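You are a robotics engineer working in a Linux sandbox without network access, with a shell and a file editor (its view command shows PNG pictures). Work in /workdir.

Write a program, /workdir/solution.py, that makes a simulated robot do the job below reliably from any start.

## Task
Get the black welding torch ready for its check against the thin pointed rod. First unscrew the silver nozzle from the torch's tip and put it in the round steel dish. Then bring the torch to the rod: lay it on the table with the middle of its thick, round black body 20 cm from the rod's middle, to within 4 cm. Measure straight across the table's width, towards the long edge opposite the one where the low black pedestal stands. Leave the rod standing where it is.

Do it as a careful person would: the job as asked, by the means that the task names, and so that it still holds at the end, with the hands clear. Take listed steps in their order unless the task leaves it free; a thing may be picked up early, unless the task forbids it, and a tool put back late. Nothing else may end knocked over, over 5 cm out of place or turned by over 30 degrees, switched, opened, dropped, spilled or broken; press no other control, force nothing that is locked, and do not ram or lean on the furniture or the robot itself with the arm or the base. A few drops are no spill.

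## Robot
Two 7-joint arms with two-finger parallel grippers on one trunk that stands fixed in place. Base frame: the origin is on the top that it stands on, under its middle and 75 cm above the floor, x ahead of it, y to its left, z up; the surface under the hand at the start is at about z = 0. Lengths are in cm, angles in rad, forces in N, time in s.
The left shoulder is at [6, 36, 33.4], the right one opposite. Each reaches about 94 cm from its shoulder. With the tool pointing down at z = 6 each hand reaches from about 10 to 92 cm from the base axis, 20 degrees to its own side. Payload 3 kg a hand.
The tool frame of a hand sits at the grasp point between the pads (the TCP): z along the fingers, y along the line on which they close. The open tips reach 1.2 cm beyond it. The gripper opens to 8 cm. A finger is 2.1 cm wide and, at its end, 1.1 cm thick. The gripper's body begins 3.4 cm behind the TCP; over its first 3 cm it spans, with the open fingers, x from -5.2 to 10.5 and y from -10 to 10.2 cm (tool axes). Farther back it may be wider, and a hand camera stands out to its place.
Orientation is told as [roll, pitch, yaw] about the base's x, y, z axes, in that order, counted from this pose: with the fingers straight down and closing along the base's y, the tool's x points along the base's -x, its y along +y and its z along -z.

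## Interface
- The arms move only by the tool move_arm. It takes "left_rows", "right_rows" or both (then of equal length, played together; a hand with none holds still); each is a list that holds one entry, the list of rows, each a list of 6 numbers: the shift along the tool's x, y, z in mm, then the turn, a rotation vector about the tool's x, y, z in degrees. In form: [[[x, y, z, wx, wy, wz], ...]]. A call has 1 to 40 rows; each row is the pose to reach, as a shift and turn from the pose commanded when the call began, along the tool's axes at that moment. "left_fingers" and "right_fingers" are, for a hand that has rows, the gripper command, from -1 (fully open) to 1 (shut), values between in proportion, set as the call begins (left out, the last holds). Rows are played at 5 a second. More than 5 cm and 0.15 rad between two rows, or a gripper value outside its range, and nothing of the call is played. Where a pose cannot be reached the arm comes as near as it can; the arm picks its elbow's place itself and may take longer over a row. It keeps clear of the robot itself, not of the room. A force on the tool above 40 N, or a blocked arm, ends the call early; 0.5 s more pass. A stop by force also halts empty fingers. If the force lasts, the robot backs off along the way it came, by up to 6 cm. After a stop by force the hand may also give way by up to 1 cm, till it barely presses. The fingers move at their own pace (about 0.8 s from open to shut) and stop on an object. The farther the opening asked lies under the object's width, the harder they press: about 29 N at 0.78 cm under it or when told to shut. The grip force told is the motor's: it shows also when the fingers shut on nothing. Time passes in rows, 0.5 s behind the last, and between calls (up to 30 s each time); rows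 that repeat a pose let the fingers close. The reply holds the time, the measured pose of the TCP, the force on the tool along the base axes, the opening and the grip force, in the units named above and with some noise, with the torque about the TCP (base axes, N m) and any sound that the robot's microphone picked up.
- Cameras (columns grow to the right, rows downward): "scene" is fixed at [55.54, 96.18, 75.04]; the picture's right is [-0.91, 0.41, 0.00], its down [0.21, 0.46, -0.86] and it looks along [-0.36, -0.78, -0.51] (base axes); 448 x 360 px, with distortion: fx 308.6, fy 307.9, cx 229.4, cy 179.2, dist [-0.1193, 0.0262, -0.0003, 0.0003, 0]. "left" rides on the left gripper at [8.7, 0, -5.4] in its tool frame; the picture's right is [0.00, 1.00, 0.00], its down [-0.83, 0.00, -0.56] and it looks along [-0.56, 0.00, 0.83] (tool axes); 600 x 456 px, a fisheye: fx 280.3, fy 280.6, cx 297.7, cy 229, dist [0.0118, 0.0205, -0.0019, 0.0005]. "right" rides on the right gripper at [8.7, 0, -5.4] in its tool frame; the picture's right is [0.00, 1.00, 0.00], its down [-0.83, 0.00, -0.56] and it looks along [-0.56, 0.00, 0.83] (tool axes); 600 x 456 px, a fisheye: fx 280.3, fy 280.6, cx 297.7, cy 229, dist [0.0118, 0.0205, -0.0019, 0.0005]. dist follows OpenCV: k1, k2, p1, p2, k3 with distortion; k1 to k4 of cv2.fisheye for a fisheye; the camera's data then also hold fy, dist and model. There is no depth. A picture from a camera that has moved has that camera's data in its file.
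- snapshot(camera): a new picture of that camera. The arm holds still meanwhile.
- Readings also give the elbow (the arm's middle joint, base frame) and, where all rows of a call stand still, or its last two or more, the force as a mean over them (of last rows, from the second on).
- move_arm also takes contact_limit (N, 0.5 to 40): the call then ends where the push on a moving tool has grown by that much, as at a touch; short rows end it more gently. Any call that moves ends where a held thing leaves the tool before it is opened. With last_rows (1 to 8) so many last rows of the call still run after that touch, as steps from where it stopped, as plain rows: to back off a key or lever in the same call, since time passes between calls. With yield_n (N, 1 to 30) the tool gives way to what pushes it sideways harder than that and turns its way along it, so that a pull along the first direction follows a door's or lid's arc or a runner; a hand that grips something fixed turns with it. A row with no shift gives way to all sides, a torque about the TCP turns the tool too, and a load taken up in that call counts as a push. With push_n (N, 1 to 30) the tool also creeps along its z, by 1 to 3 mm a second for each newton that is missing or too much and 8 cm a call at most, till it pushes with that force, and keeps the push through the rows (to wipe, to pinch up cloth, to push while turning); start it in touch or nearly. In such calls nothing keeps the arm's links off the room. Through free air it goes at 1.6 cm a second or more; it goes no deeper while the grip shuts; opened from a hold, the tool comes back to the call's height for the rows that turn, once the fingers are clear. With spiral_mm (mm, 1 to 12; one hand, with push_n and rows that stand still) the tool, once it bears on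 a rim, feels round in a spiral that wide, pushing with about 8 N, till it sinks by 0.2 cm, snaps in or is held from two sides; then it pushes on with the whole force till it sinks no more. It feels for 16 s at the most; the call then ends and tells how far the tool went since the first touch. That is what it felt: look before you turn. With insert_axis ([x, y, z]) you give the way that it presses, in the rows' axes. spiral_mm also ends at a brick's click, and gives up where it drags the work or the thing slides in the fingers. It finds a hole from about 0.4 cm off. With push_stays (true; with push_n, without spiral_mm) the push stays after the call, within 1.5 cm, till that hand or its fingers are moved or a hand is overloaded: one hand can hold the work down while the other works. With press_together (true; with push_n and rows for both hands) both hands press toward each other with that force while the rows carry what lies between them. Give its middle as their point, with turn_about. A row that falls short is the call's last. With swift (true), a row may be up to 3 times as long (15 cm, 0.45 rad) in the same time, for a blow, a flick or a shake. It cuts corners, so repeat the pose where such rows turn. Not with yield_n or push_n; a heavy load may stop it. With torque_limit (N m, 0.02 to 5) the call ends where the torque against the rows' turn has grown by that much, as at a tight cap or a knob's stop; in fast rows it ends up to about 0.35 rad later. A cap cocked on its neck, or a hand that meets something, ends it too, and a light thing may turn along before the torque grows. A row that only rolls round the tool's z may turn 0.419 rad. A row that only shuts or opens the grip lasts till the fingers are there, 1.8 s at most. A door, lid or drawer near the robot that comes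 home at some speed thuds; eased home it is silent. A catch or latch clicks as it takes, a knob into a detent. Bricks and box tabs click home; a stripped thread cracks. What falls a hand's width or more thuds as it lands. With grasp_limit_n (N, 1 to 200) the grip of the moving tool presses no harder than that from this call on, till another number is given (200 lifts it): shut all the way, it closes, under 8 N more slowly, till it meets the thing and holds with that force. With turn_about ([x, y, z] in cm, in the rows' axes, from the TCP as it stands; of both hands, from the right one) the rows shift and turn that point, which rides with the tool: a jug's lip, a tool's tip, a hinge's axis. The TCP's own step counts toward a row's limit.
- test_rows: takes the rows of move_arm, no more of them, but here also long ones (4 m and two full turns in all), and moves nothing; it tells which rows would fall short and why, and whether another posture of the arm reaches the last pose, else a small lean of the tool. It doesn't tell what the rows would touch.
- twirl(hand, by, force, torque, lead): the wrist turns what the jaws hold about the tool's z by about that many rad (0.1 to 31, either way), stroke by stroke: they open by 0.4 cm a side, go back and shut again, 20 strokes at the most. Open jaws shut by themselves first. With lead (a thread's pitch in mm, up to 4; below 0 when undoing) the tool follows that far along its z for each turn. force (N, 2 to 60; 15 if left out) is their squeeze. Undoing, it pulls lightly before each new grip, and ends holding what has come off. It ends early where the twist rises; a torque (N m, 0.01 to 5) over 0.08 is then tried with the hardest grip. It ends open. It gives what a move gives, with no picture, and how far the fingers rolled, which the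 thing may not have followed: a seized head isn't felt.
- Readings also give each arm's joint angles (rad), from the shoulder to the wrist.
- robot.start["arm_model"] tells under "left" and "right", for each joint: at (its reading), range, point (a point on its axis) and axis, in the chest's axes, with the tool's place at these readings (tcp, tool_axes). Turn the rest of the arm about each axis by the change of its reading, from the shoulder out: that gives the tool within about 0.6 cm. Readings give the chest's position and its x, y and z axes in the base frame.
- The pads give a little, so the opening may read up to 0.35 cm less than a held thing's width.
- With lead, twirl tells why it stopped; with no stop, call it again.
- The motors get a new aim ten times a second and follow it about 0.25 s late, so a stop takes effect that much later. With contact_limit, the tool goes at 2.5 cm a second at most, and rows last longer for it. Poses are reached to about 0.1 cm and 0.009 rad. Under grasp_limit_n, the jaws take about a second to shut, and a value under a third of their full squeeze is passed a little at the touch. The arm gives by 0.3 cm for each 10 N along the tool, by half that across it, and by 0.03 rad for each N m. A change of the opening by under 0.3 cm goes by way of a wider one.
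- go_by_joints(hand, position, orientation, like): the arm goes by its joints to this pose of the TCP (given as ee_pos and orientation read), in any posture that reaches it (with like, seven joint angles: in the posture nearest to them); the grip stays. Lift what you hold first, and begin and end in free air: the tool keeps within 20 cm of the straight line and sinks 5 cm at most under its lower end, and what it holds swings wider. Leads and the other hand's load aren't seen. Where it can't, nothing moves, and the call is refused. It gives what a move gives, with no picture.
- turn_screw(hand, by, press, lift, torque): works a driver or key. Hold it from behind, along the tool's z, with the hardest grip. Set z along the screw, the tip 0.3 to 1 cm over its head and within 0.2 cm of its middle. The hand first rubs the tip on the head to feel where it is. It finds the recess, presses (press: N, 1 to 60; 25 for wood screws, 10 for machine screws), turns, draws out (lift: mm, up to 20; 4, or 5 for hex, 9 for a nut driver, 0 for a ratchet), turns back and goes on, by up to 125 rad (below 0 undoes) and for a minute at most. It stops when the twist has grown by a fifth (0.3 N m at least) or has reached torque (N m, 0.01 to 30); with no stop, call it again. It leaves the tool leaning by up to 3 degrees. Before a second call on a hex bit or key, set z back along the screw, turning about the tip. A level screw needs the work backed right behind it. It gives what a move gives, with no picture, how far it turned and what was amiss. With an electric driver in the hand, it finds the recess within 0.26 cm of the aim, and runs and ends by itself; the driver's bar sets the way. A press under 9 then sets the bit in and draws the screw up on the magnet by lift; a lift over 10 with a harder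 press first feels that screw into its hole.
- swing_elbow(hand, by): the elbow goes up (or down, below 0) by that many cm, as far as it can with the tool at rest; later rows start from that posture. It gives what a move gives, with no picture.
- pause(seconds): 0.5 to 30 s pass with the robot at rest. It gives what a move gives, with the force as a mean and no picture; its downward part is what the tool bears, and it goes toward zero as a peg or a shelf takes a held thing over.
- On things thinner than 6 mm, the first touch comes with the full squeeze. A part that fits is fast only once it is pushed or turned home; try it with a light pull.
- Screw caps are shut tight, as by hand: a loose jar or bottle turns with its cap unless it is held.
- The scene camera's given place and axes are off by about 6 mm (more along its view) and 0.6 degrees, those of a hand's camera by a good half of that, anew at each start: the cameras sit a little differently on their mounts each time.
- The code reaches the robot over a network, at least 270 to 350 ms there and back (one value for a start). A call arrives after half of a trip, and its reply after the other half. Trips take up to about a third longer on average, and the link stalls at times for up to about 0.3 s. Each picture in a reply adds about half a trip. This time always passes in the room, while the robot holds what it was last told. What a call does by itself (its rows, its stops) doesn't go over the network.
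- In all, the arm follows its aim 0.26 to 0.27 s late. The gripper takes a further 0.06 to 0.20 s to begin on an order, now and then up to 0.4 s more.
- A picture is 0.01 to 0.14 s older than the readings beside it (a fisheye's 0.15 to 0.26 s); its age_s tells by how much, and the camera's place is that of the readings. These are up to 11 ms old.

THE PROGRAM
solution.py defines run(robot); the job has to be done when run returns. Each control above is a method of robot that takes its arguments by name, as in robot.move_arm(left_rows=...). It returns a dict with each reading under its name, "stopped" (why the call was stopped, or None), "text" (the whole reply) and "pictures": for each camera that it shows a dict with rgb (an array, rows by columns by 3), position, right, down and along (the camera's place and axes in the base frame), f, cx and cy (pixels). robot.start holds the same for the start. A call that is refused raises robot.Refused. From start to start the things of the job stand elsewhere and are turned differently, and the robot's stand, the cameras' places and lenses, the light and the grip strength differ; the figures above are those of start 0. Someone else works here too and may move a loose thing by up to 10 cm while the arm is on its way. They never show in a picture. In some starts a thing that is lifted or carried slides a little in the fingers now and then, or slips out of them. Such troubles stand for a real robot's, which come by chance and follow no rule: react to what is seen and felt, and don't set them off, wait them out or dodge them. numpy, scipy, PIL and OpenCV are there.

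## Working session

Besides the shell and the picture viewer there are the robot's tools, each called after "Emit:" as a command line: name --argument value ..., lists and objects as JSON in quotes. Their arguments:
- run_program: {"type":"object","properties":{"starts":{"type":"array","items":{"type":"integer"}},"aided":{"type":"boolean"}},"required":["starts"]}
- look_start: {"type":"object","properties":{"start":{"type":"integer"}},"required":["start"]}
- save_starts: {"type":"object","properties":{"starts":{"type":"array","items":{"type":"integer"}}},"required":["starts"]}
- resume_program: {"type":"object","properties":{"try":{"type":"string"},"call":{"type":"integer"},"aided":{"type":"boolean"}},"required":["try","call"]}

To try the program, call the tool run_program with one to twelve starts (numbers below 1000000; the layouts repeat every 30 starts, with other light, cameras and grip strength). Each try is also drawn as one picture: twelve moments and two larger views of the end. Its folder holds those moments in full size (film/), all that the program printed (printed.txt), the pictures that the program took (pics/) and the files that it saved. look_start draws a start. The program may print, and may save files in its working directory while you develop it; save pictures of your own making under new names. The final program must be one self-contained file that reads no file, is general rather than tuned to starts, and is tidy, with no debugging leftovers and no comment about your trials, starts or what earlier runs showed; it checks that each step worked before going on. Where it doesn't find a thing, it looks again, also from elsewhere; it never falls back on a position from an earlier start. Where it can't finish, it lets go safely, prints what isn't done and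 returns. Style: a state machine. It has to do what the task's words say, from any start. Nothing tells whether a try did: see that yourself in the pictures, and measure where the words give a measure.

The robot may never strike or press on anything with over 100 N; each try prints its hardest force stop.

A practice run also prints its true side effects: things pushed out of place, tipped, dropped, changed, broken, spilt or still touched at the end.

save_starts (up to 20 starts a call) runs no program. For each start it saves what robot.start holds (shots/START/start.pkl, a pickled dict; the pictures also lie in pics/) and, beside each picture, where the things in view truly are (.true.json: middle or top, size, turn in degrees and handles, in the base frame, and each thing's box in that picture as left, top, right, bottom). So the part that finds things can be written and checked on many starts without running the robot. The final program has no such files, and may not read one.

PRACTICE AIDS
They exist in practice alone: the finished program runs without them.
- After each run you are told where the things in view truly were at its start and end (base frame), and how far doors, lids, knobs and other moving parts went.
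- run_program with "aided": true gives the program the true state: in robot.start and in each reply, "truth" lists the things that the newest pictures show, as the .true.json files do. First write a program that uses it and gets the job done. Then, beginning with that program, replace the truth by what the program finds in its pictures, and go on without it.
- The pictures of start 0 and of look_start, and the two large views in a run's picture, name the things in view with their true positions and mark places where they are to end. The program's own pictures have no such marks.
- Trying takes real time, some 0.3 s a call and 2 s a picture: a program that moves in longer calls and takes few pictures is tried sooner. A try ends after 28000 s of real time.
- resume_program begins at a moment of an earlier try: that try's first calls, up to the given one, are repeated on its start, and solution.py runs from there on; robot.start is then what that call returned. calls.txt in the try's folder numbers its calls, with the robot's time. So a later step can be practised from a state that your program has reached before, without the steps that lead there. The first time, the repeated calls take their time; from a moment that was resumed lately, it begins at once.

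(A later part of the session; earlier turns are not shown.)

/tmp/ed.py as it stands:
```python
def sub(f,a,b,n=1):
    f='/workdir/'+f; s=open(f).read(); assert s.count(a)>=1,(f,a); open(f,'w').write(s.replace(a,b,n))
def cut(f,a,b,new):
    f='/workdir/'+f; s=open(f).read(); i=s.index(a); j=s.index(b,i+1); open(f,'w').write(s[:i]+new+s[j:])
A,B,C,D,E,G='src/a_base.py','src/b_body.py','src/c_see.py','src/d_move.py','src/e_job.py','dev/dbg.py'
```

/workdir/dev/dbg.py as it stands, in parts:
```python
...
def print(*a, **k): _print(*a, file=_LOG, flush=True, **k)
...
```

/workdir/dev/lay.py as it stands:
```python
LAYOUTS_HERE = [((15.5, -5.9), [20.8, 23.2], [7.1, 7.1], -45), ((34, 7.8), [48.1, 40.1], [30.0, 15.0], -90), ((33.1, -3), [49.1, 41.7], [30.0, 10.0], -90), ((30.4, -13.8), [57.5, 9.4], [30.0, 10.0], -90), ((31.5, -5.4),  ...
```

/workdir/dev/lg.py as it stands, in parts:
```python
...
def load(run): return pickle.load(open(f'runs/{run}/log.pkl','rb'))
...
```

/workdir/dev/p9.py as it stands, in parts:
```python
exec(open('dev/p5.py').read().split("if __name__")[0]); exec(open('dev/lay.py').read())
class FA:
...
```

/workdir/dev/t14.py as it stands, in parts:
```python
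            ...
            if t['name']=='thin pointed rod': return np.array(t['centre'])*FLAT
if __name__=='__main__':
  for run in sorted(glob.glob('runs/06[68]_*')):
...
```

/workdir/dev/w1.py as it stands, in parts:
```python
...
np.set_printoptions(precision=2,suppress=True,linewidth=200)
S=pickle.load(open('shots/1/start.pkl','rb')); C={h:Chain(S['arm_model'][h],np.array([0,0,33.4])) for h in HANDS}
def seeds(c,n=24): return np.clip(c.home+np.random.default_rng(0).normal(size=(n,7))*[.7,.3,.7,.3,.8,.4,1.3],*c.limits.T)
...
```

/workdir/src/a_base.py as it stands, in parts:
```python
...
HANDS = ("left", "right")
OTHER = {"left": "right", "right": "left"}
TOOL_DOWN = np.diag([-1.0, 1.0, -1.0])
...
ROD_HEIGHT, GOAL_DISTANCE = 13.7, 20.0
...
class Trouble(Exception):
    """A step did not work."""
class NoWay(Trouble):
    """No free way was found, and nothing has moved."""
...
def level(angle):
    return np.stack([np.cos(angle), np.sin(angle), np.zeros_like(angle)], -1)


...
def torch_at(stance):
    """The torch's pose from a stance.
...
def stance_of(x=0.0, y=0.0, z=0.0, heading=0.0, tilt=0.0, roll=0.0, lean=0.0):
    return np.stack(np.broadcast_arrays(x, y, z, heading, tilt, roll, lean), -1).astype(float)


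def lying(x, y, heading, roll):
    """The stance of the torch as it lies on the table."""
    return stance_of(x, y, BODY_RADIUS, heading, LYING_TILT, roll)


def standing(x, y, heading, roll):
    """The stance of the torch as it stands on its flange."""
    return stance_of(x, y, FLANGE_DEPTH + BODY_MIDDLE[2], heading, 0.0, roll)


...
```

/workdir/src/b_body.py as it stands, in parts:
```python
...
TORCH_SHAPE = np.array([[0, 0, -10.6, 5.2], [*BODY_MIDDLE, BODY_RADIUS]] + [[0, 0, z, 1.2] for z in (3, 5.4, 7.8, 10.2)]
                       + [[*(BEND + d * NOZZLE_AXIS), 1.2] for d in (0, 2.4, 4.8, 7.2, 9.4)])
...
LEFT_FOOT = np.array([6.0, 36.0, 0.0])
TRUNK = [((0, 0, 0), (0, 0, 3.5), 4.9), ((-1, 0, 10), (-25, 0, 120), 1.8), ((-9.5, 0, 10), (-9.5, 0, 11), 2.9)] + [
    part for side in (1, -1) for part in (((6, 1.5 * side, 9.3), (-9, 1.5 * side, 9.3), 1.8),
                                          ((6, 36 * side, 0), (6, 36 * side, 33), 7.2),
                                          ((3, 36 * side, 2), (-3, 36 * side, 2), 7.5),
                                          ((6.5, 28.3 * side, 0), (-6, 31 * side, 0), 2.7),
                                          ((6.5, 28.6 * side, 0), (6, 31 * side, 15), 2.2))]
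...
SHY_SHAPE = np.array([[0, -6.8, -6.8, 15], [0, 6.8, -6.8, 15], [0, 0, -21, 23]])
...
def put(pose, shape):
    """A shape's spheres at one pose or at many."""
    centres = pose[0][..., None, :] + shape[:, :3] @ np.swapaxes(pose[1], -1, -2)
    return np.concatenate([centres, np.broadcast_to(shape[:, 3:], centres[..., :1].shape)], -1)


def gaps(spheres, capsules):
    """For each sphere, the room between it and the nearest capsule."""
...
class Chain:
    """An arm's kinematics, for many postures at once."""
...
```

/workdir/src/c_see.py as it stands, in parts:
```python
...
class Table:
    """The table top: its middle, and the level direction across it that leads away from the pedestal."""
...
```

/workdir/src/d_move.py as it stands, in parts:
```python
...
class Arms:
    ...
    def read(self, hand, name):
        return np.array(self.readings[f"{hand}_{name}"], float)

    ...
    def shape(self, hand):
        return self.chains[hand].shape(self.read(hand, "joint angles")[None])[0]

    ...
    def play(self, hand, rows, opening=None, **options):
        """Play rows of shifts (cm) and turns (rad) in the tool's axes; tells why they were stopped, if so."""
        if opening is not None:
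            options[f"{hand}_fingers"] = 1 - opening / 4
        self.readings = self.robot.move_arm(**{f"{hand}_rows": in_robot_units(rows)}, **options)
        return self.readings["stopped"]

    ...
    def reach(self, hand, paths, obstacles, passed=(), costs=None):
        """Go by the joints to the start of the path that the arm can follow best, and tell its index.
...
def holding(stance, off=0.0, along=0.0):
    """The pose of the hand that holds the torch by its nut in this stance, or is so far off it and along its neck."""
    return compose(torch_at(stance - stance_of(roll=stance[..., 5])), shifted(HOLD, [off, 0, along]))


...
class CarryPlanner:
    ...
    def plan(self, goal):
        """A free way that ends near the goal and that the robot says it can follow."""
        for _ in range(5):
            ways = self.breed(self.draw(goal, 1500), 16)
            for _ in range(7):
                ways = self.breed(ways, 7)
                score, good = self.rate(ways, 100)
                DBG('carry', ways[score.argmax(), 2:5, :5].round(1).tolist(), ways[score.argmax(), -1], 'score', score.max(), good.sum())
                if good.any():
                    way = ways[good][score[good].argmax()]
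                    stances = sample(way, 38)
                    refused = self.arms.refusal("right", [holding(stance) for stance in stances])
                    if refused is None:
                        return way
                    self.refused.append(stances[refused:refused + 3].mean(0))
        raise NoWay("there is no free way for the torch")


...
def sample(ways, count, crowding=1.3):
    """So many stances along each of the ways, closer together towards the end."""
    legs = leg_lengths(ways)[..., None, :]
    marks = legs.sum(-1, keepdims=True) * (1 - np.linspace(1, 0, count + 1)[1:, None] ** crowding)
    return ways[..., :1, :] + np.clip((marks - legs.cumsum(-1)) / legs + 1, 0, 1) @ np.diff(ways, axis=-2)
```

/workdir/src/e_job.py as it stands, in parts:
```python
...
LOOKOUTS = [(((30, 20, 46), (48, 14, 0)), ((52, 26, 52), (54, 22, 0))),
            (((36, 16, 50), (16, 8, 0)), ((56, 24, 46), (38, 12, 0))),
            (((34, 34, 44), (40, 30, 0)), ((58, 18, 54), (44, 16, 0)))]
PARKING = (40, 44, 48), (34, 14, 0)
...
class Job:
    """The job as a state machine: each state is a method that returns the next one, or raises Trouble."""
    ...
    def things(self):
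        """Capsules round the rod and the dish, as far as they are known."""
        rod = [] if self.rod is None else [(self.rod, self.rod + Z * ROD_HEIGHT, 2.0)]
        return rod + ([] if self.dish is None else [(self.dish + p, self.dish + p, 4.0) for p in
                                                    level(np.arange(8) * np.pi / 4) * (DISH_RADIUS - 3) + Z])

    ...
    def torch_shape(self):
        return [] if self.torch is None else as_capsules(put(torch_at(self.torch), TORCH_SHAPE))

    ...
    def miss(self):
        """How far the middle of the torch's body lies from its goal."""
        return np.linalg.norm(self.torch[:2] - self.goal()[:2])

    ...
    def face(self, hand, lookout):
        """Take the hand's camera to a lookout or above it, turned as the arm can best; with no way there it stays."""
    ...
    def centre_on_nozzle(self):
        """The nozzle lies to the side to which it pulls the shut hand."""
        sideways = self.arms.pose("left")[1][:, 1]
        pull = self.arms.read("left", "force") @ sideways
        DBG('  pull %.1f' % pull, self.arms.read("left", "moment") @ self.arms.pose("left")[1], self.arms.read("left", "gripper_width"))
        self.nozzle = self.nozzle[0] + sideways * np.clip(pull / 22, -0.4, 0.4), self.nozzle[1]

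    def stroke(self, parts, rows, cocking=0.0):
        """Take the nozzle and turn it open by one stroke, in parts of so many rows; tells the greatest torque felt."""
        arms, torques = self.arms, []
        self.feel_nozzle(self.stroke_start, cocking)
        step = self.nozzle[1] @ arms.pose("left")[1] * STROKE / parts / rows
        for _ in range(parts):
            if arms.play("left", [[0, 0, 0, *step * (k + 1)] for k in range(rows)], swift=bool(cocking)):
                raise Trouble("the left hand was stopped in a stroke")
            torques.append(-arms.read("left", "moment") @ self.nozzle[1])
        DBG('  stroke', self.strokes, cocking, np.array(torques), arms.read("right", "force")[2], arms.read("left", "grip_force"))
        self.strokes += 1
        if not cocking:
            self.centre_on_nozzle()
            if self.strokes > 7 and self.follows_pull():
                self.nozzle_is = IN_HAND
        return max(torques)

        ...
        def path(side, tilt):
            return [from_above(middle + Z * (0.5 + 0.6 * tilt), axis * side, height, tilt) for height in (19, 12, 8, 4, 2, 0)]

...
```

View /workdir/runs/071_start353/film.png

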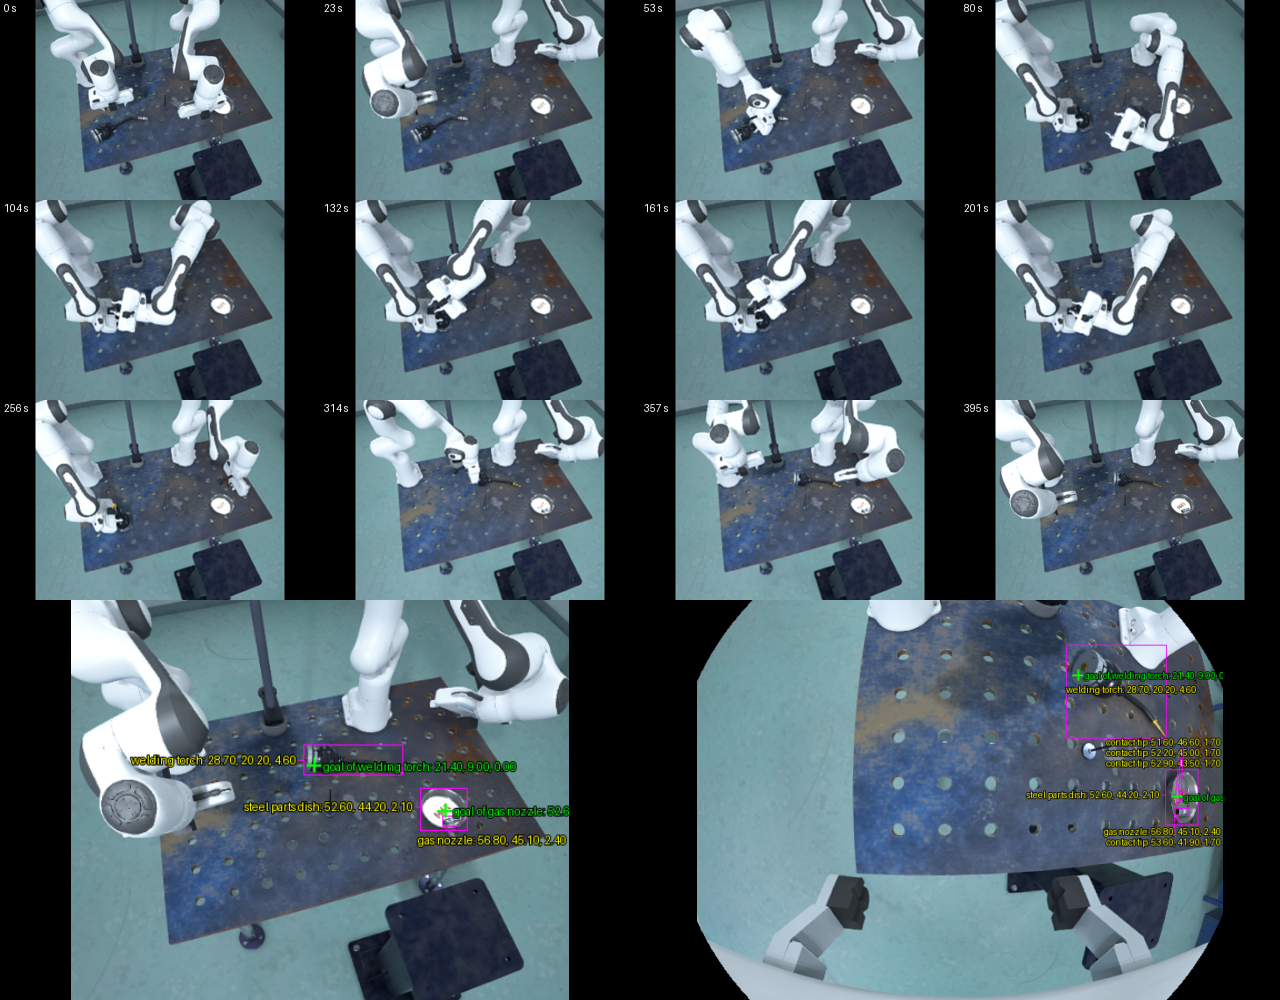

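```bash
cd /workdir && cat dev/lg.py | head -40; sed -n '125,137p' runs/071_start353/calls.txt | cut -c1-250; python3 - <<'EOF'
import pickle,numpy as np
np.set_printoptions(precision=2,suppress=True,linewidth=200)
L=pickle.load(open('runs/071_start353/log.pkl','rb'))
for n,name,r in L['calls']:
    if 120<=n<=134: print(n,name,np.array(r['left_ee_pos']),np.array(r['left_elbow']),np.array(r['left_force']),'|',np.array(r['right_ee_pos']),np.array(r['right_elbow']),np.array(r['right_force']),r['right_gripper_width'], r['stopped'])
EOF
```

```text
import time,glob,pickle,sys
def DBG(*a): print(*[round(float(x), 2) if isinstance(x, (float, np.floating)) else x for x in a],end='; ')
for f in sorted(glob.glob('src/*.py')): exec(open(f).read())
np.set_printoptions(precision=2,suppress=True,linewidth=200)
def load(run): return pickle.load(open(f'runs/{run}/log.pkl','rb'))
def toolv(v,h): r=v['readings']; return np.array(r[h+'_ee_pos']),Rotation.from_euler('xyz',r[h+'_orientation']).as_matrix()@TOOL_DOWN
def view(L,v,masked=HANDS):
    p=v['picture']; c=v['camera']
    if c in HANDS: p=dict(p,position=p['position']+toolv(v,c)[1]@v['errors'][c])
    sp=[s for h in masked for s in Chain(L['arm_model'][h],np.array([0,0,33.4])).shape(np.array([v['readings'][h+'_joint angles']]))[0] if s[3]>2.5]
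    return View(p,sp)
def crop(V,P,r,size=300,im=None):
    u,v=V.project(np.array(P,float)); M=np.array([[size/2/r,0,size/2-u*size/2/r],[0,size/2/r,size/2-v*size/2/r]])
    return cv2.warpAffine(V.picture['rgb'] if im is None else im,M,(size,size),flags=cv2.INTER_CUBIC)
def save(ims,cols,name='v/a.png',gamma=1):
    h=max(i.shape[0] for i in ims); w=max(i.shape[1] for i in ims); M=np.zeros(((len(ims)+cols-1)//cols*h,cols*w,3),np.uint8)
    for k,i in enumerate(ims):
        if i.ndim==2: i=np.dstack([i]*3)
        M[k//cols*h:k//cols*h+i.shape[0],k%cols*w:k%cols*w+i.shape[1]]=np.clip(i,0,255)
    cv2.imwrite(name,(255*(M[...,::-1]/255.)**gamma).astype(np.uint8))
def dots(V,P,im=None,c=(255,0,0)):
    im=V.picture['rgb'].copy() if im is None else im
    for u in V.project(np.array(P,float)).reshape(-1,2):
        if u[0]>-1e3: cv2.circle(im,(int(round(u[0])),int(round(u[1]))),0,c,-1)
    return im
def outline(V,caps):
    P=[]
    for a,b,r in caps:
        for t in np.linspace(0,1,25):
            c=np.array(a)+(np.array(b)-np.array(a))*t; ax=np.array(b,float)-a; s=unit(np.cross(c-V.eye,ax if np.linalg.norm(ax)>0 else Z)); u=np.cross(s,unit(c-V.eye))
            P+=[c+r*(s*np.cos(x)+u*np.sin(x)) for x in (np.linspace(0,2*np.pi,40) if t in(0,1) else (0,np.pi))]
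    return np.array(P)
125 280.6 s go_by_joints
126 281.0 s snapshot
127 281.4 s snapshot
128 285.3 s go_by_joints
129 297.7 s test_rows
130 300.4 s move_arm
131 308.4 s move_arm
132 311.6 s move_arm
133 313.9 s pause
134 316.1 s move_arm
135 316.4 s test_rows
136 322.4 s move_arm
137 324.6 s go_by_joints
121 move_arm [55.67 44.57 22.47] [14.67 37.6  64.92] [-1.  -0.7 -0.4] | [ 48.11 -19.05  12.92] [ 21.47 -40.04  61.84] [2.7 1.1 3.9] 3.65 None
123 go_by_joints [37.19 18.94 39.02] [-5.04 29.04 63.21] [-0.3 -0.8  0.2] | [ 48.11 -19.05  12.92] [ 21.47 -40.04  61.84] [ 1.5 -0.5  4.3] 3.65 None
125 go_by_joints [56.48 25.23 42.96] [21.56 35.62 62.27] [ 0.6 -0.1 -0.2] | [ 48.1  -19.05  12.92] [ 21.47 -40.04  61.84] [1.6 0.6 5.2] 3.65 None
128 go_by_joints [43.24 38.8  39.91] [12.71 37.21 65.52] [0.1 0.3 0.1] | [ 48.1  -19.06  12.92] [ 21.47 -40.04  61.84] [1.5 0.3 5.9] 3.65 None
130 move_arm [43.24 38.8  39.9 ] [12.71 37.21 65.52] [-0.7 -0.7  0.5] | [ 47.95 -18.94  17.03] [ 17.44 -37.47  64.08] [ -0.2  -0.7 -12.1] 3.65 None
131 move_arm [43.23 38.81 39.91] [12.71 37.21 65.52] [-0.2  0.   0.4] | [22.97 12.42  8.53] [ 23.61 -16.25  52.24] [ -0.4  -0.4 -12.7] 3.65 stopped in row 34 (left hand): the arm was blocked (arm near the other arm); the commanded pose is now the measured one
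132 move_arm [43.24 38.8  39.9 ] [12.71 37.21 65.52] [-0.4  0.3  1.1] | [25.62  4.22 14.4 ] [ 13.58 -28.64  64.28] [ 1.2 -0.8 -0.3] 0.0 stopped in row 12 (right hand): the held thing left the tool; the commanded pose is now the measured one
133 pause [43.23 38.81 39.9 ] [12.71 37.21 65.52] [0.1 0.9 0.2] | [25.56  4.28 14.41] [ 13.52 -28.29  64.39] [-0.2  0.7 -0.7] 0.0 None
134 move_arm [43.23 38.81 39.9 ] [12.71 37.21 65.52] [ 0.2  1.2 -0.6] | [25.56  4.28 14.41] [ 13.52 -28.29  64.39] [ 0.1 -0.7  0.5] 2.38 None
```

```bash
cd /workdir && cat > /tmp/near.py <<'EOF'
exec(open('dev/lg.py').read())
import os
rows=[]
for d in sorted(glob.glob('runs/06[6-9]_*')+glob.glob('runs/07*')):
    if not os.path.exists(d+'/log.pkl'): continue
    L=load(d[5:]); ch={h:Chain(L['arm_model'][h],np.array([0,0,33.4])) for h in HANDS}
    best=None
    for n,name,r in L['calls'] or []:
        if r['right_ee_pos'][1]<-5 or r['right_ee_pos'][2]>25: continue
        S={h:ch[h].shape(np.array([r[h+'_joint angles']]))[0] for h in HANDS}
        D=np.linalg.norm(S['right'][:,None,:3]-S['left'][None,:,:3],axis=-1)-S['right'][:,None,3]-S['left'][None,:,3]
        up=D[:,:6].min(); fore=D[:,6:].min(); i,j=np.unravel_index(D[:,6:].argmin(),D[:,6:].shape)
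        col=gaps(S['right'],[(LEFT_FOOT,LEFT_FOOT+33*Z,7.2)]).min()
        if best is None or min(up,fore)<min(best[2:4]): best=(d[5:],n,round(up,1),round(fore,1),round(col,1),int(i),int(j+6),(r['stopped'] or '')[20:80])
    if best: rows.append(best)
for r in sorted(rows,key=lambda r:min(r[2:4]))[:14]: print(*r)
EOF
python3 /tmp/near.py; grep -l "near the other arm" runs/*/log.txt | head -20
```

```text
068_start339 147 15.0 5.2 14.6 23 12 
071_start355 144 11.4 5.8 11.0 23 20 
070_start348 197 6.0 11.8 7.0 23 7 
070_start344 160 6.4 12.6 7.9 23 7 
071_start332 191 6.7 12.9 8.3 23 7 
068_start341 140 11.8 7.1 10.5 23 20 
066_start329 149 21.5 7.3 20.7 23 12 
068_start332 136 7.8 11.8 8.5 23 8 
069_start11 144 7.9 10.1 8.0 23 8 
066_start322 166 8.0 13.0 4.2 23 20 
068_start337 134 14.6 8.7 13.4 23 20 
068_start340 145 11.1 9.3 11.7 23 20 
071_start353 131 9.5 13.7 9.0 23 20 eft hand): the arm was blocked (arm near the other arm); the
070_start346 304 18.1 9.6 18.1 23 20 
runs/071_start353/log.txt
```

```bash
cd /workdir && awk '/== stand_torch/{f=1} f' runs/071_start354/log.txt | grep -v "^    *reach\|fit \|carry \|test " | sed -n '58,100p' | cut -c1-190; grep -A8 "== place_nozzle" runs/071_start356/log.txt | head -0; awk '/== place_nozzle/{f=1} f' runs/071_start356/log.txt | grep -v "^    *reach\|fit \|carry \|test " | head -34 | cut -c1-150
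```

```text
      stroke 11 0.0 [0.02] 7.2 38.3
      pull -5.8 [-0.02  0.04  0.27] 1.85
      drawn -12.64
      pull -2.4 [-0.   -0.02  0.1 ] 1.85
    stop 107 move_arm stopped in row 4 (right hand): the force on the tool passed its limit at 40 N (the reading
Trouble: the left hand was stopped in a stroke
== recover call 107 t 245.7
    back off left [1.1, 3.3, 17.8, 8.1]
    back off right [1.9, 4.4, 21.4, 123.6]
== survey call 115 t 270.2
== take_torch call 124 t 284.4
    sight [ 48.2  -18.93   6.65   2.02   0.     1.42   0.  ] 0.78 moved [0.58 0.22 0.   0.29]
    sight [ 47.86 -18.22   6.65   2.99   0.     1.42   0.  ] 0.72 moved [-0.34  0.71  0.    1.26]
    at nut [-0.05 -0.23  0.06] [ 0.  -3.2  1.2]
    shut [-0.05 -4.32 -3.33] 3.62 37.7
== stand_torch call 132 t 309.5
    lifted [ -0.3   0.1 -13.5] [-0.06 -0.11  0.01] 3.62
    carried [ -0.8   0.6 -13.7] [-0.05 -0.07  0.06] 3.62
    stop 136 move_arm stopped in row 14 (right hand): the force on the tool changed by as much as was asked; the
    touched [ 0.02 -0.04  0.12] [ -0.5  -1.3 -11.6] 3.62
      bear [ -0.5  -1.3 -11.6] [ 48.04 -19.06  13.37]
    at nut [-0.13  0.01 -0.16] [ 1.6 -3.8  2.9]
    shut [-0.17 -1.85 -3.99] 3.64 38.0
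      bear [ 1.8 -3.3  2.3] [ 47.96 -19.03  13.09]
== meet_nozzle call 141 t 337.0
      TRUE welding torch [ 51.2 -20.5  14.9] -21.0 41
      TRUE gas nozzle [ 53.1 -20.9  31.4] -26.0 47
    nozzle [ 52.85 -20.81  31.39] [ 0.62 -0.21  0.75] prior [ 52.91 -19.81  31.31] [ 0.64 -0.1   0.76] 0.69
      pull -0.7 [ 0.01 -0.04 -0.05] 1.88
== loosen call 152 t 358.4
      pull -0.5 [ 0.02 -0.   -0.01] 1.85
      stroke 12 0.0 [ 0.01  0.03 -0.    0.03 -0.  ] 3.1 38.2
      pull 0.7 [ 0.   -0.03  0.01] 1.87
      drawn -0.59
      drawn -0.82
      drawn -0.65
      drawn -1.34
      drawn 0.57
== unscrew call 165 t 379.8
== place_nozzle call 167 t 385.3
      TRUE gas nozzle [41.6 40.9 24. ] 2.0 87
    dish [41.78 41.11  0.  ] [41.59 41.07  0.  ]
    copper 378.0 0.02 0.14
== place_nozzle call 139 t 310.9
      TRUE gas nozzle [49.3 33.6 24. ] 98.0 90
    dish [49.19 33.03  0.  ] [49.3  32.99  0.  ]
    copper 367.7 0.03 0.14
      TRUE gas nozzle [52.8 35.1 11.4] -16.0 73
    dish [49.11 33.1   0.  ] [49.19 33.03  0.  ]
    in dish [-0.06 -0.13 -0.12] [-0.4  0.2  0.4]
      TRUE gas nozzle [50.1 35.3  2.4] 77.0 90
      in dish [50.09 35.68  2.4   2.85] 0.61 2
== survey call 151 t 336.1
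== lay_torch call 156 t 343.6
    lifted [  0.   -0.2 -11.3] [0.   0.02 0.04] 3.61
    carried [ -0.4  -0.1 -12.7] [ 0.02 -0.76  0.03] 3.61
    stop 163 move_arm stopped in row 12 (right hand): the force on the tool changed by as much as was asked; the
    touched [ 0.07 -0.1   0.62] [ -0.3   0.  -10.2] 3.61
      bear [ -0.3   0.  -10.2] [13.44  2.86  4.28]
      bear [ 0.6 -3.  -5.1] [13.46  2.84  4.19]
    back off right [0.9, 0.5, 0.4, 0.7]
== check call 169 t 402.0
      TRUE welding torch [12.5 -1.1  3.8] -177.0 92
    sight [ 9.09  7.26  4.9  -0.79  1.76  1.42  0.  ] 0.68 moved [ 0.22 -0.38  0.    0.01]
    check [ 9.09  7.26  4.9  -0.79  1.76  1.42  0.  ] [28.4   5.28  0.  ] 1.02
== survey call 172 t 402.0
```

```bash
cd /workdir && cat > /tmp/calls.py <<'EOF'
exec(open('dev/lg.py').read())
L=load(sys.argv[1]); a,b=int(sys.argv[2]),int(sys.argv[3])
for n,name,r in L['calls']:
    if a<=n<=b:
        R=Rotation.from_euler('xyz',r['left_orientation']).as_matrix()@TOOL_DOWN
        print(n,name[:4],np.array(r['left_ee_pos']),'F',(np.array(r['left_force'])@R).round(1),'M',np.array(r['left_moment'])@R,'w',r['left_gripper_width'],'| R',np.array(r['right_ee_pos']),np.array(r['right_force']),np.array(r['right_moment']), (r['stopped'] or '')[:200])
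EOF
python3 /tmp/calls.py 071_start354 84 109
```

```text
84 move [ 53.48 -19.56  31.47] F [ 0.  -0.2  0.2] M [ 0.02 -0.04 -0.03] w 4.18 | R [ 48.17 -19.02  12.94] [-0.1 -1.7  7.6] [-0.17  0.09  0.2 ] 
85 move [ 53.53 -19.57  31.4 ] F [ 1.6 -2.7  0.5] M [ 0.    0.01 -0.05] w 1.87 | R [ 48.16 -19.01  12.94] [-0.5  0.1  6.1] [ 0.02 -0.19  0.04] 
86 move [ 53.54 -19.54  31.41] F [ 1.9 -2.1  2.7] M [0.01 0.02 0.19] w 1.87 | R [ 48.16 -19.    12.94] [0.4 1.1 5.8] [ 0.09 -0.19  0.03] 
87 move [ 53.59 -19.61  31.4 ] F [-5.9 -3.8  1.2] M [-0.04  0.07  0.06] w 1.87 | R [ 48.18 -19.02  12.93] [ 0.3 -0.1  3.9] [ 0.12 -0.14  0.02] 
88 move [ 53.59 -19.61  31.4 ] F [0.3 0.6 0.1] M [-0.03 -0.03  0.03] w 4.14 | R [ 48.18 -19.02  12.93] [ 0.1 -0.6  5.4] [ 0.02 -0.06  0.05] 
89 move [ 53.68 -19.64  31.2 ] F [ 0.2 -0.5 -0.4] M [0.   0.02 0.02] w 4.14 | R [ 48.18 -19.02  12.93] [0.2 0.2 3.7] [ 0.05 -0.49 -0.18] 
90 move [ 53.62 -19.56  31.24] F [-0.6  3.4 -0.7] M [-0.01 -0.   -0.11] w 1.9 | R [ 48.19 -19.04  12.94] [ 0.3 -1.2  4.2] [-0.04 -0.09 -0.02] 
91 move [ 53.6  -19.63  31.34] F [ 1.2  2.9 -4.6] M [0.02 0.04 0.17] w 1.86 | R [ 48.23 -19.06  12.96] [ 2.8 -0.1  4.8] [ 0.14 -0.07 -0.09] 
92 move [ 53.73 -19.7   31.37] F [-2.7  1.  -2. ] M [-0.02  0.04  0.03] w 1.86 | R [ 48.27 -19.09  12.96] [ 3.9 -1.1  5.3] [ 0.1   0.07 -0.05] 
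93 move [ 53.58 -19.64  31.36] F [ 0.  -0.   0.3] M [ 0.01 -0.04 -0.01] w 4.15 | R [ 48.19 -19.04  12.93] [1.4 1.3 3.9] [ 0.09 -0.6  -0.35] 
94 move [ 53.73 -19.66  31.2 ] F [-1.4 -0.8 -0.3] M [-0.04  0.01 -0.  ] w 4.15 | R [ 48.18 -19.05  12.93] [ 0.  -0.7  4.5] [-0.03 -0.36 -0.15] 
95 move [ 53.69 -19.68  31.31] F [ 0.5  3.6 -0.8] M [-0.   -0.02 -0.08] w 1.86 | R [ 48.22 -19.09  12.95] [ 1.9 -1.2  4.7] [ 0.02 -0.08 -0.11] 
96 move [ 53.68 -19.6   31.37] F [ 1.8  4.5 -3.4] M [0.05 0.05 0.13] w 1.86 | R [ 48.24 -19.06  12.95] [ 2.4 -1.5  5.2] [-0.03 -0.07 -0.06] 
97 move [ 53.73 -19.62  31.37] F [-1.3  1.9 -1.7] M [-0.03  0.09  0.13] w 1.86 | R [ 48.25 -19.08  12.95] [3.8 0.  5.7] [ 0.06  0.02 -0.01] 
98 move [ 53.86 -19.67  31.38] F [-7.7  0.3 -0.1] M [-0.05  0.06  0.06] w 1.86 | R [ 48.32 -19.09  12.98] [ 5.  -0.6  4.9] [ 0.06  0.17 -0.03] 
99 move [ 53.75 -19.57  31.38] F [ 0.3  0.  -0.3] M [ 0.02 -0.01  0.  ] w 4.14 | R [ 48.19 -19.06  12.93] [ 0.3 -1.1  6. ] [-0.06 -0.2  -0.12] 
100 move [ 53.43 -19.82  31.69] F [-0.2  0.4  0.9] M [-0.02 -0.01 -0.02] w 4.14 | R [ 48.18 -19.06  12.93] [-0.3 -2.   6.6] [-0.07  0.24  0.33] 
101 move [ 53.5  -19.83  31.6 ] F [-1.1 -1.8  0.8] M [-0.01 -0.01  0.04] w 1.85 | R [ 48.17 -19.02  12.94] [ 0.2 -1.1  5.8] [-0.03 -0.19  0.07] 
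102 move [ 53.55 -19.77  31.49] F [-3.4 -5.8  1.8] M [-0.02  0.04  0.27] w 1.85 | R [ 48.11 -19.    12.97] [-2.  -0.5  7.2] [ 0.15 -0.36  0.07] 
103 move [ 53.67 -19.92  31.54] F [-12.7  -8.3   2.5] M [-0.06 -0.01  0.34] w 1.85 | R [ 48.27 -19.11  13.  ] [ 2.4 -1.5  8.3] [ 0.09 -0.43  0.07] 
104 move [ 53.71 -20.    31.39] F [ 0.1 -0.2  0.4] M [0.02 0.   0.03] w 4.25 | R [ 48.38 -19.18  12.93] [ 7.  -1.3  4.1] [ 0.15 -0.1  -0.03] 
105 move [ 53.5  -19.44  31.79] F [ 0.2 -0.1  0.1] M [-0.01  0.01  0.02] w 4.25 | R [ 48.38 -19.18  12.93] [ 6.6 -2.   4.6] [ 0.12 -0.09 -0.07] 
106 move [ 53.51 -19.45  31.6 ] F [-0.5 -2.4  0.1] M [-0.   -0.02  0.1 ] w 1.85 | R [ 48.26 -19.01  12.98] [ 1.2 -0.2  7.7] [-0.05 -0.36  0.  ] 
107 move [ 53.5  -19.48  31.58] F [-8.1 -4.5 -0.7] M [ 0.02 -0.16 -0.06] w 1.85 | R [ 48.17 -19.08  12.94] [-0.3 -1.2 -0.8] [0.01 0.04 0.13] stopped in row 4 (right hand): the force on the tool passed its limit at 40 N (the readings are from after the stop); the commanded pose is now the measured one
108 paus [ 53.62 -19.51  31.79] F [-1.  -0.7 -0.5] M [-0.    0.02  0.05] w 1.85 | R [ 48.18 -19.09  12.93] [ 0.8 -0.8 -0.3] [0.03 0.06 0.04] 
109 move [ 53.62 -19.51  31.78] F [-0.6  0.4 -0.8] M [ 0.01 -0.02  0.  ] w 4.24 | R [ 48.22 -19.13  12.91] [ 2.  -2.1  0. ] [0.1  0.14 0.  ] 
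```

```bash
cd /workdir && python3 - <<'EOF'
exec(open('/tmp/ed.py').read())
sub(E,'''            if arms.play("left", [[0, 0, 0, *step * (k + 1)] for k in range(rows)], swift=bool(cocking)):
                raise Trouble("the left hand was stopped in a stroke")
            torques.append(-arms.read("left", "moment") @ self.nozzle[1])
''','''            stopped = arms.play("left", [[0, 0, 0, *step * (k + 1)] for k in range(rows)], swift=bool(cocking))
            torques.append(-arms.read("left", "moment") @ self.nozzle[1])
            if stopped:
                break
''')
sub(E,'pull / 22','pull / 30')
sub(D,'stances = sample(way, 38)','stances = np.vstack([sample(way[:5], 32, 1), sample(way[4:], 6, 1)])')
EOF
cat dev/g1.py | head -50; ls shots | head -40 | tr '\n' ' '; nproc
```

```text
LAY = LAYOUTS_HERE
def stand_end(self):
    a = self.arms; self.face("left", PARKING); DBG('q', a.read("right", "joint angles"), a.read("left", "joint angles"))
    for s in PICK:
        rod, dish, top, yaw = LAY[s]
        self.rod, self.dish = np.array([*rod, 0.]), np.array([*dish, 0.]); self.table = Table(np.array([*top, 0.]), -level(np.radians(yaw + 90)))
        goal = self.goal(); DBG('LAYOUT', s); t0 = _time.process_time()
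        P = CarryPlanner(a, self.table, self.things(), self.torch, lambda ends: np.polyval([0.03, 0.3, 0], ((ends[:, :2] - goal[:2]) ** 2).sum(1)))
        try: way = P.plan(lying(*goal[:2], 0, self.torch[5]))
        except NoWay: _print(s, 'NONE', len(P.refused)); continue
        st = sample(way[1:], 100)
        _print(s, len(P.refused), goal[:2], (way[-1][:3] - goal)[:2].round(1), way[-1][[3, 6]].round(1), int(way[:, 2].max()), 'room %.1f %.1f' % (P.room(st).min(), P.room(way[-1:])[0]), int(_time.process_time() - t0))
Job.meet_nozzle = stand_end
0 1 10 11 12 13 14 15 16 17 18 19 2 20 21 22 23 24 25 26 27 28 29 3 4 5 6 7 8 9 2
```

```bash
cd /workdir && cat > dev/retake.py <<'EOF'
exec(open('dev/lg.py').read()); exec(open('dev/lay.py').read())
import re,os,collections
def DBG(*a): pass
start=pickle.load(open('shots/1/start.pkl','rb'))
class Fake:
    Refused=RuntimeError
    def __init__(s): s.start=start
    def go_by_joints(s,hand,position,orientation,like):
        r=dict(s.arms.readings); r[hand+'_joint angles']=like; r[hand+'_ee_pos']=position; r[hand+'_orientation']=orientation; r['stopped']=None; return r
    def test_rows(s,**k): return {'text':'every row is ok'}
def newjob(l):
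    f=Fake(); J=Job(f); f.arms=J.arms; rod,dish,top,yaw=LAYOUTS_HERE[l]
    J.rod,J.dish=np.array([*rod,0.]),np.array([*dish,0.]); J.table=Table(np.array([*top,0.]),-level(np.radians(yaw+90))); return J
def drops():
    rng=np.random.default_rng(1); out=[]
    for d in sorted(glob.glob('runs/068_*')+glob.glob('runs/071_*')+glob.glob('runs/070_*')):
        s=open(d+'/log.txt').read(); l=int(d.split('start')[1])%30
        if '== lay_torch' not in s: continue
        s=s[s.index('== lay_torch'):]; s=s[:s.index('lifted')] if 'lifted' in s else s
        m=re.findall(r'carry (\[\[.*\]\]) \[(.*?)\]',s)
        if not m: continue
        free=np.array(eval(m[-1][0])); end=np.array(m[-1][1].split(),float)
        way=np.array([standing(48,-19,1.5,1.42)]+[[*f,1.42,0] for f in free]+[end])
        for st in sample(way,6,1)[:-1]:
            p=st[:3]+level(st[3])*rng.uniform(0,11)*(1-st[4]/1.76)*1.5+rng.normal(size=3)*2
            out.append((l,lying(p[0],p[1],st[3]+rng.normal()*0.3,1.42*rng.choice([1,-1]))))
    return out
if __name__=='__main__':
  C=collections.Counter()
  for l,t in drops():
    J=newjob(l); J.torch=t
    if gaps(put(torch_at(t),TORCH_SHAPE),[(J.rod,J.rod+Z*13,0.8)]+J.things()[1:]+TRUNK).min()<0: C['collides']+=1; continue
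    res={}
    for hand in HANDS:
        J=newjob(l); J.torch=t
        J.face(OTHER[hand],PARKING); J.face(hand,LOOKOUTS[0][1]); r0=J.arms.readings
        col=np.array([6,36*(1 if hand=='right' else -1),0.]); sh,el=J.arms.shape(OTHER[hand])[[0,5],:3]
        for name,leans,aw,rod in (('now',[0],((20,7),(9,0),(0,0)),2.0),('lean',[0,-.3,.3],((20,7),(9,0),(0,0)),1.0),('short',[0,-.3,.3],((14,2),(9,0),(0,0)),1.0)):
            J.arms.readings=r0
            ch=[t+stance_of(roll=-a,lean=a) for a in leans]
            paths=[[holding(s,*a) for a in aw] for s in ch]
            paths=[p for p in paths if min(gaps(put(q,SHY_SHAPE),[(col,sh,0),(sh,el,0)]).min() for q in p)>-1]
            try:
                if not paths: raise NoWay()
                J.arms.reach(hand,paths,[(J.rod,J.rod+Z*ROD_HEIGHT,rod)]+J.things()[1:],J.torch_shape()); res[hand,name]=1
            except NoWay: res[hand,name]=0
    C['n']+=1
    for k,v in res.items(): C[k]+=v
    for name in ('now','lean','short'): C['either',name]+=max(res['left',name],res['right',name])
    if not res['right','now']: print(l,t[[0,1,3]].round(1),'miss %.1f'%J.miss(),[res[k] for k in sorted(res)],flush=True)
  print(sorted(res)); print(C)
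EOF
time python3 dev/retake.py 2>&1 | tail -60
```

```text
2 [ 50.3 -11.1   0.9] miss 38.1 [1, 1, 1, 1, 0, 1]
2 [ 37. -13.   1.] miss 25.9 [1, 0, 1, 1, 0, 1]
2 [26.7 -8.6  1.6] miss 14.7 [0, 0, 1, 1, 0, 1]
2 [16.7 -4.5  1.6] miss 3.9 [0, 0, 1, 1, 0, 1]
3 [ 34.1 -24.3   1.4] miss 25.9 [0, 0, 0, 0, 0, 0]
4 [47.2  9.1  1.6] miss 38.5 [1, 1, 1, 0, 0, 0]
4 [42.1 13.4  1.5] miss 35.9 [1, 1, 1, 0, 0, 0]
4 [27.3 11.9  0.7] miss 23.4 [0, 0, 0, 0, 0, 0]
5 [20.1  1.5 -1.5] miss 10.1 [0, 0, 1, 0, 0, 0]
7 [ 43.8 -12.5   1.6] miss 30.1 [0, 0, 0, 0, 0, 0]
7 [30.4 -8.4  1.4] miss 16.9 [0, 0, 0, 0, 0, 0]
7 [27.2 -4.   0.9] miss 11.6 [0, 0, 0, 0, 0, 0]
7 [15.5  0.2  1.5] miss 3.7 [0, 0, 0, 0, 0, 1]
8 [49.8 -4.5  1.6] miss 39.5 [1, 1, 1, 0, 0, 1]
8 [46.6 13.8  1.2] miss 44.0 [1, 1, 1, 0, 0, 0]
8 [36.6  8.3  1.1] miss 32.7 [1, 1, 1, 0, 0, 0]
8 [27.4  4.6  1. ] miss 23.3 [1, 1, 1, 1, 0, 1]
9 [ 7.8 12.2 -0.8] miss 2.4 [1, 0, 1, 1, 0, 1]
10 [ 51.3 -12.1   1.6] miss 32.9 [1, 0, 1, 1, 0, 1]
10 [38.5 -9.2  1.1] miss 19.8 [0, 0, 0, 0, 0, 0]
10 [26.6 -5.5  1.6] miss 7.5 [1, 1, 1, 1, 0, 1]
10 [18.7 -3.8  2.3] miss 2.2 [0, 0, 0, 0, 0, 0]
11 [ 38.6 -17.3   1.5] miss 26.3 [0, 0, 0, 0, 0, 0]
11 [ 27.1 -11.1   1.6] miss 13.6 [0, 0, 1, 1, 0, 1]
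12 [26.6  5.   0.9] miss 27.8 [1, 1, 1, 1, 0, 1]
14 [ 50.7 -10.    1. ] miss 37.6 [1, 1, 1, 1, 0, 1]
14 [22.2 -9.   1.8] miss 10.7 [0, 0, 1, 1, 0, 1]
14 [14.6 -4.7  1.8] miss 2.8 [0, 0, 0, 0, 0, 0]
16 [ 51.3 -22.2   2. ] miss 34.1 [1, 0, 1, 1, 0, 1]
16 [ 41.  -17.5   0.9] miss 22.8 [1, 0, 1, 1, 0, 1]
16 [ 30.3 -10.7   0.7] miss 10.4 [0, 0, 0, 0, 0, 0]
17 [ 23.5 -16.    1.1] miss 15.9 [0, 0, 0, 0, 0, 0]
17 [ 13.5 -12.6   1.2] miss 7.8 [0, 0, 0, 0, 0, 0]
18 [44.  -8.3  2.3] miss 34.4 [0, 0, 0, 0, 0, 0]
18 [ 46.1 -11.1   2.4] miss 37.0 [1, 0, 1, 1, 0, 1]
18 [37.7 -9.4  1.9] miss 28.4 [0, 0, 0, 0, 0, 0]
18 [24.5 -6.7  2.2] miss 14.9 [0, 0, 0, 0, 0, 1]
18 [17.3 -4.8  1.4] miss 7.5 [0, 0, 0, 1, 0, 1]
19 [42.1 -8.6  1.8] miss 25.1 [0, 0, 0, 0, 0, 0]
19 [26.3  2.8  1.8] miss 5.5 [0, 0, 0, 0, 0, 1]
19 [21.3 -0.2  1.7] miss 6.2 [0, 0, 0, 0, 0, 1]
20 [38.  -5.   1.2] miss 20.6 [0, 0, 0, 0, 0, 0]
20 [28.1 -1.3  1.9] miss 10.1 [0, 0, 1, 0, 0, 1]
20 [28.3  0.2  2.2] miss 9.7 [0, 0, 0, 0, 0, 0]
20 [21.4 15.5  1.4] miss 12.7 [0, 0, 0, 0, 0, 0]
20 [23.4  7.9  1.1] miss 6.5 [1, 0, 1, 0, 0, 1]
2 [49.9 -2.9  1.4] miss 36.8 [1, 1, 1, 0, 0, 1]
2 [ 52.5 -17.3   0.8] miss 41.9 [1, 1, 1, 1, 0, 1]
16 [22.2 -8.7  1.7] miss 2.1 [0, 0, 1, 1, 0, 1]
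21 [ 52.4 -11.6   1.2] miss 36.8 [1, 1, 1, 1, 0, 1]
23 [37.7 -7.   1.9] miss 22.4 [0, 0, 1, 0, 0, 1]
23 [31.  -2.4  1.9] miss 14.6 [0, 0, 1, 0, 0, 1]
23 [26.7  7.6  1.3] miss 4.9 [1, 0, 1, 0, 0, 0]
23 [22.6  5.5  1.9] miss 3.5 [0, 0, 0, 0, 0, 0]
25 [24.8  1.1  2.1] miss 4.8 [0, 0, 0, 0, 0, 0]
27 [ 27.2 -16.3   1.1] miss 14.5 [0, 0, 0, 0, 0, 0]
28 [21.2  4.9  0. ] miss 13.1 [0, 0, 0, 0, 0, 0]
28 [ 7.2 12.  -0.8] miss 2.6 [1, 0, 1, 1, 0, 1]
[('left', 'lean'), ('left', 'now'), ('left', 'short'), ('right', 'lean'), ('right', 'now'), ('right', 'short')]
Counter({'n': 125, ('either', 'short'): 103, ('right', 'short'): 97, ('either', 'lean'): 95, ('left', 'short'): 93, ('right', 'lean'): 86, ('left', 'lean'): 79, ('either', 'now'): 79, ('right', 'now'): 66, ('left', 'now'): 63, 'collides': 15})
real	3m5.685s
user	3m0.614s
sys	0m5.195s
```

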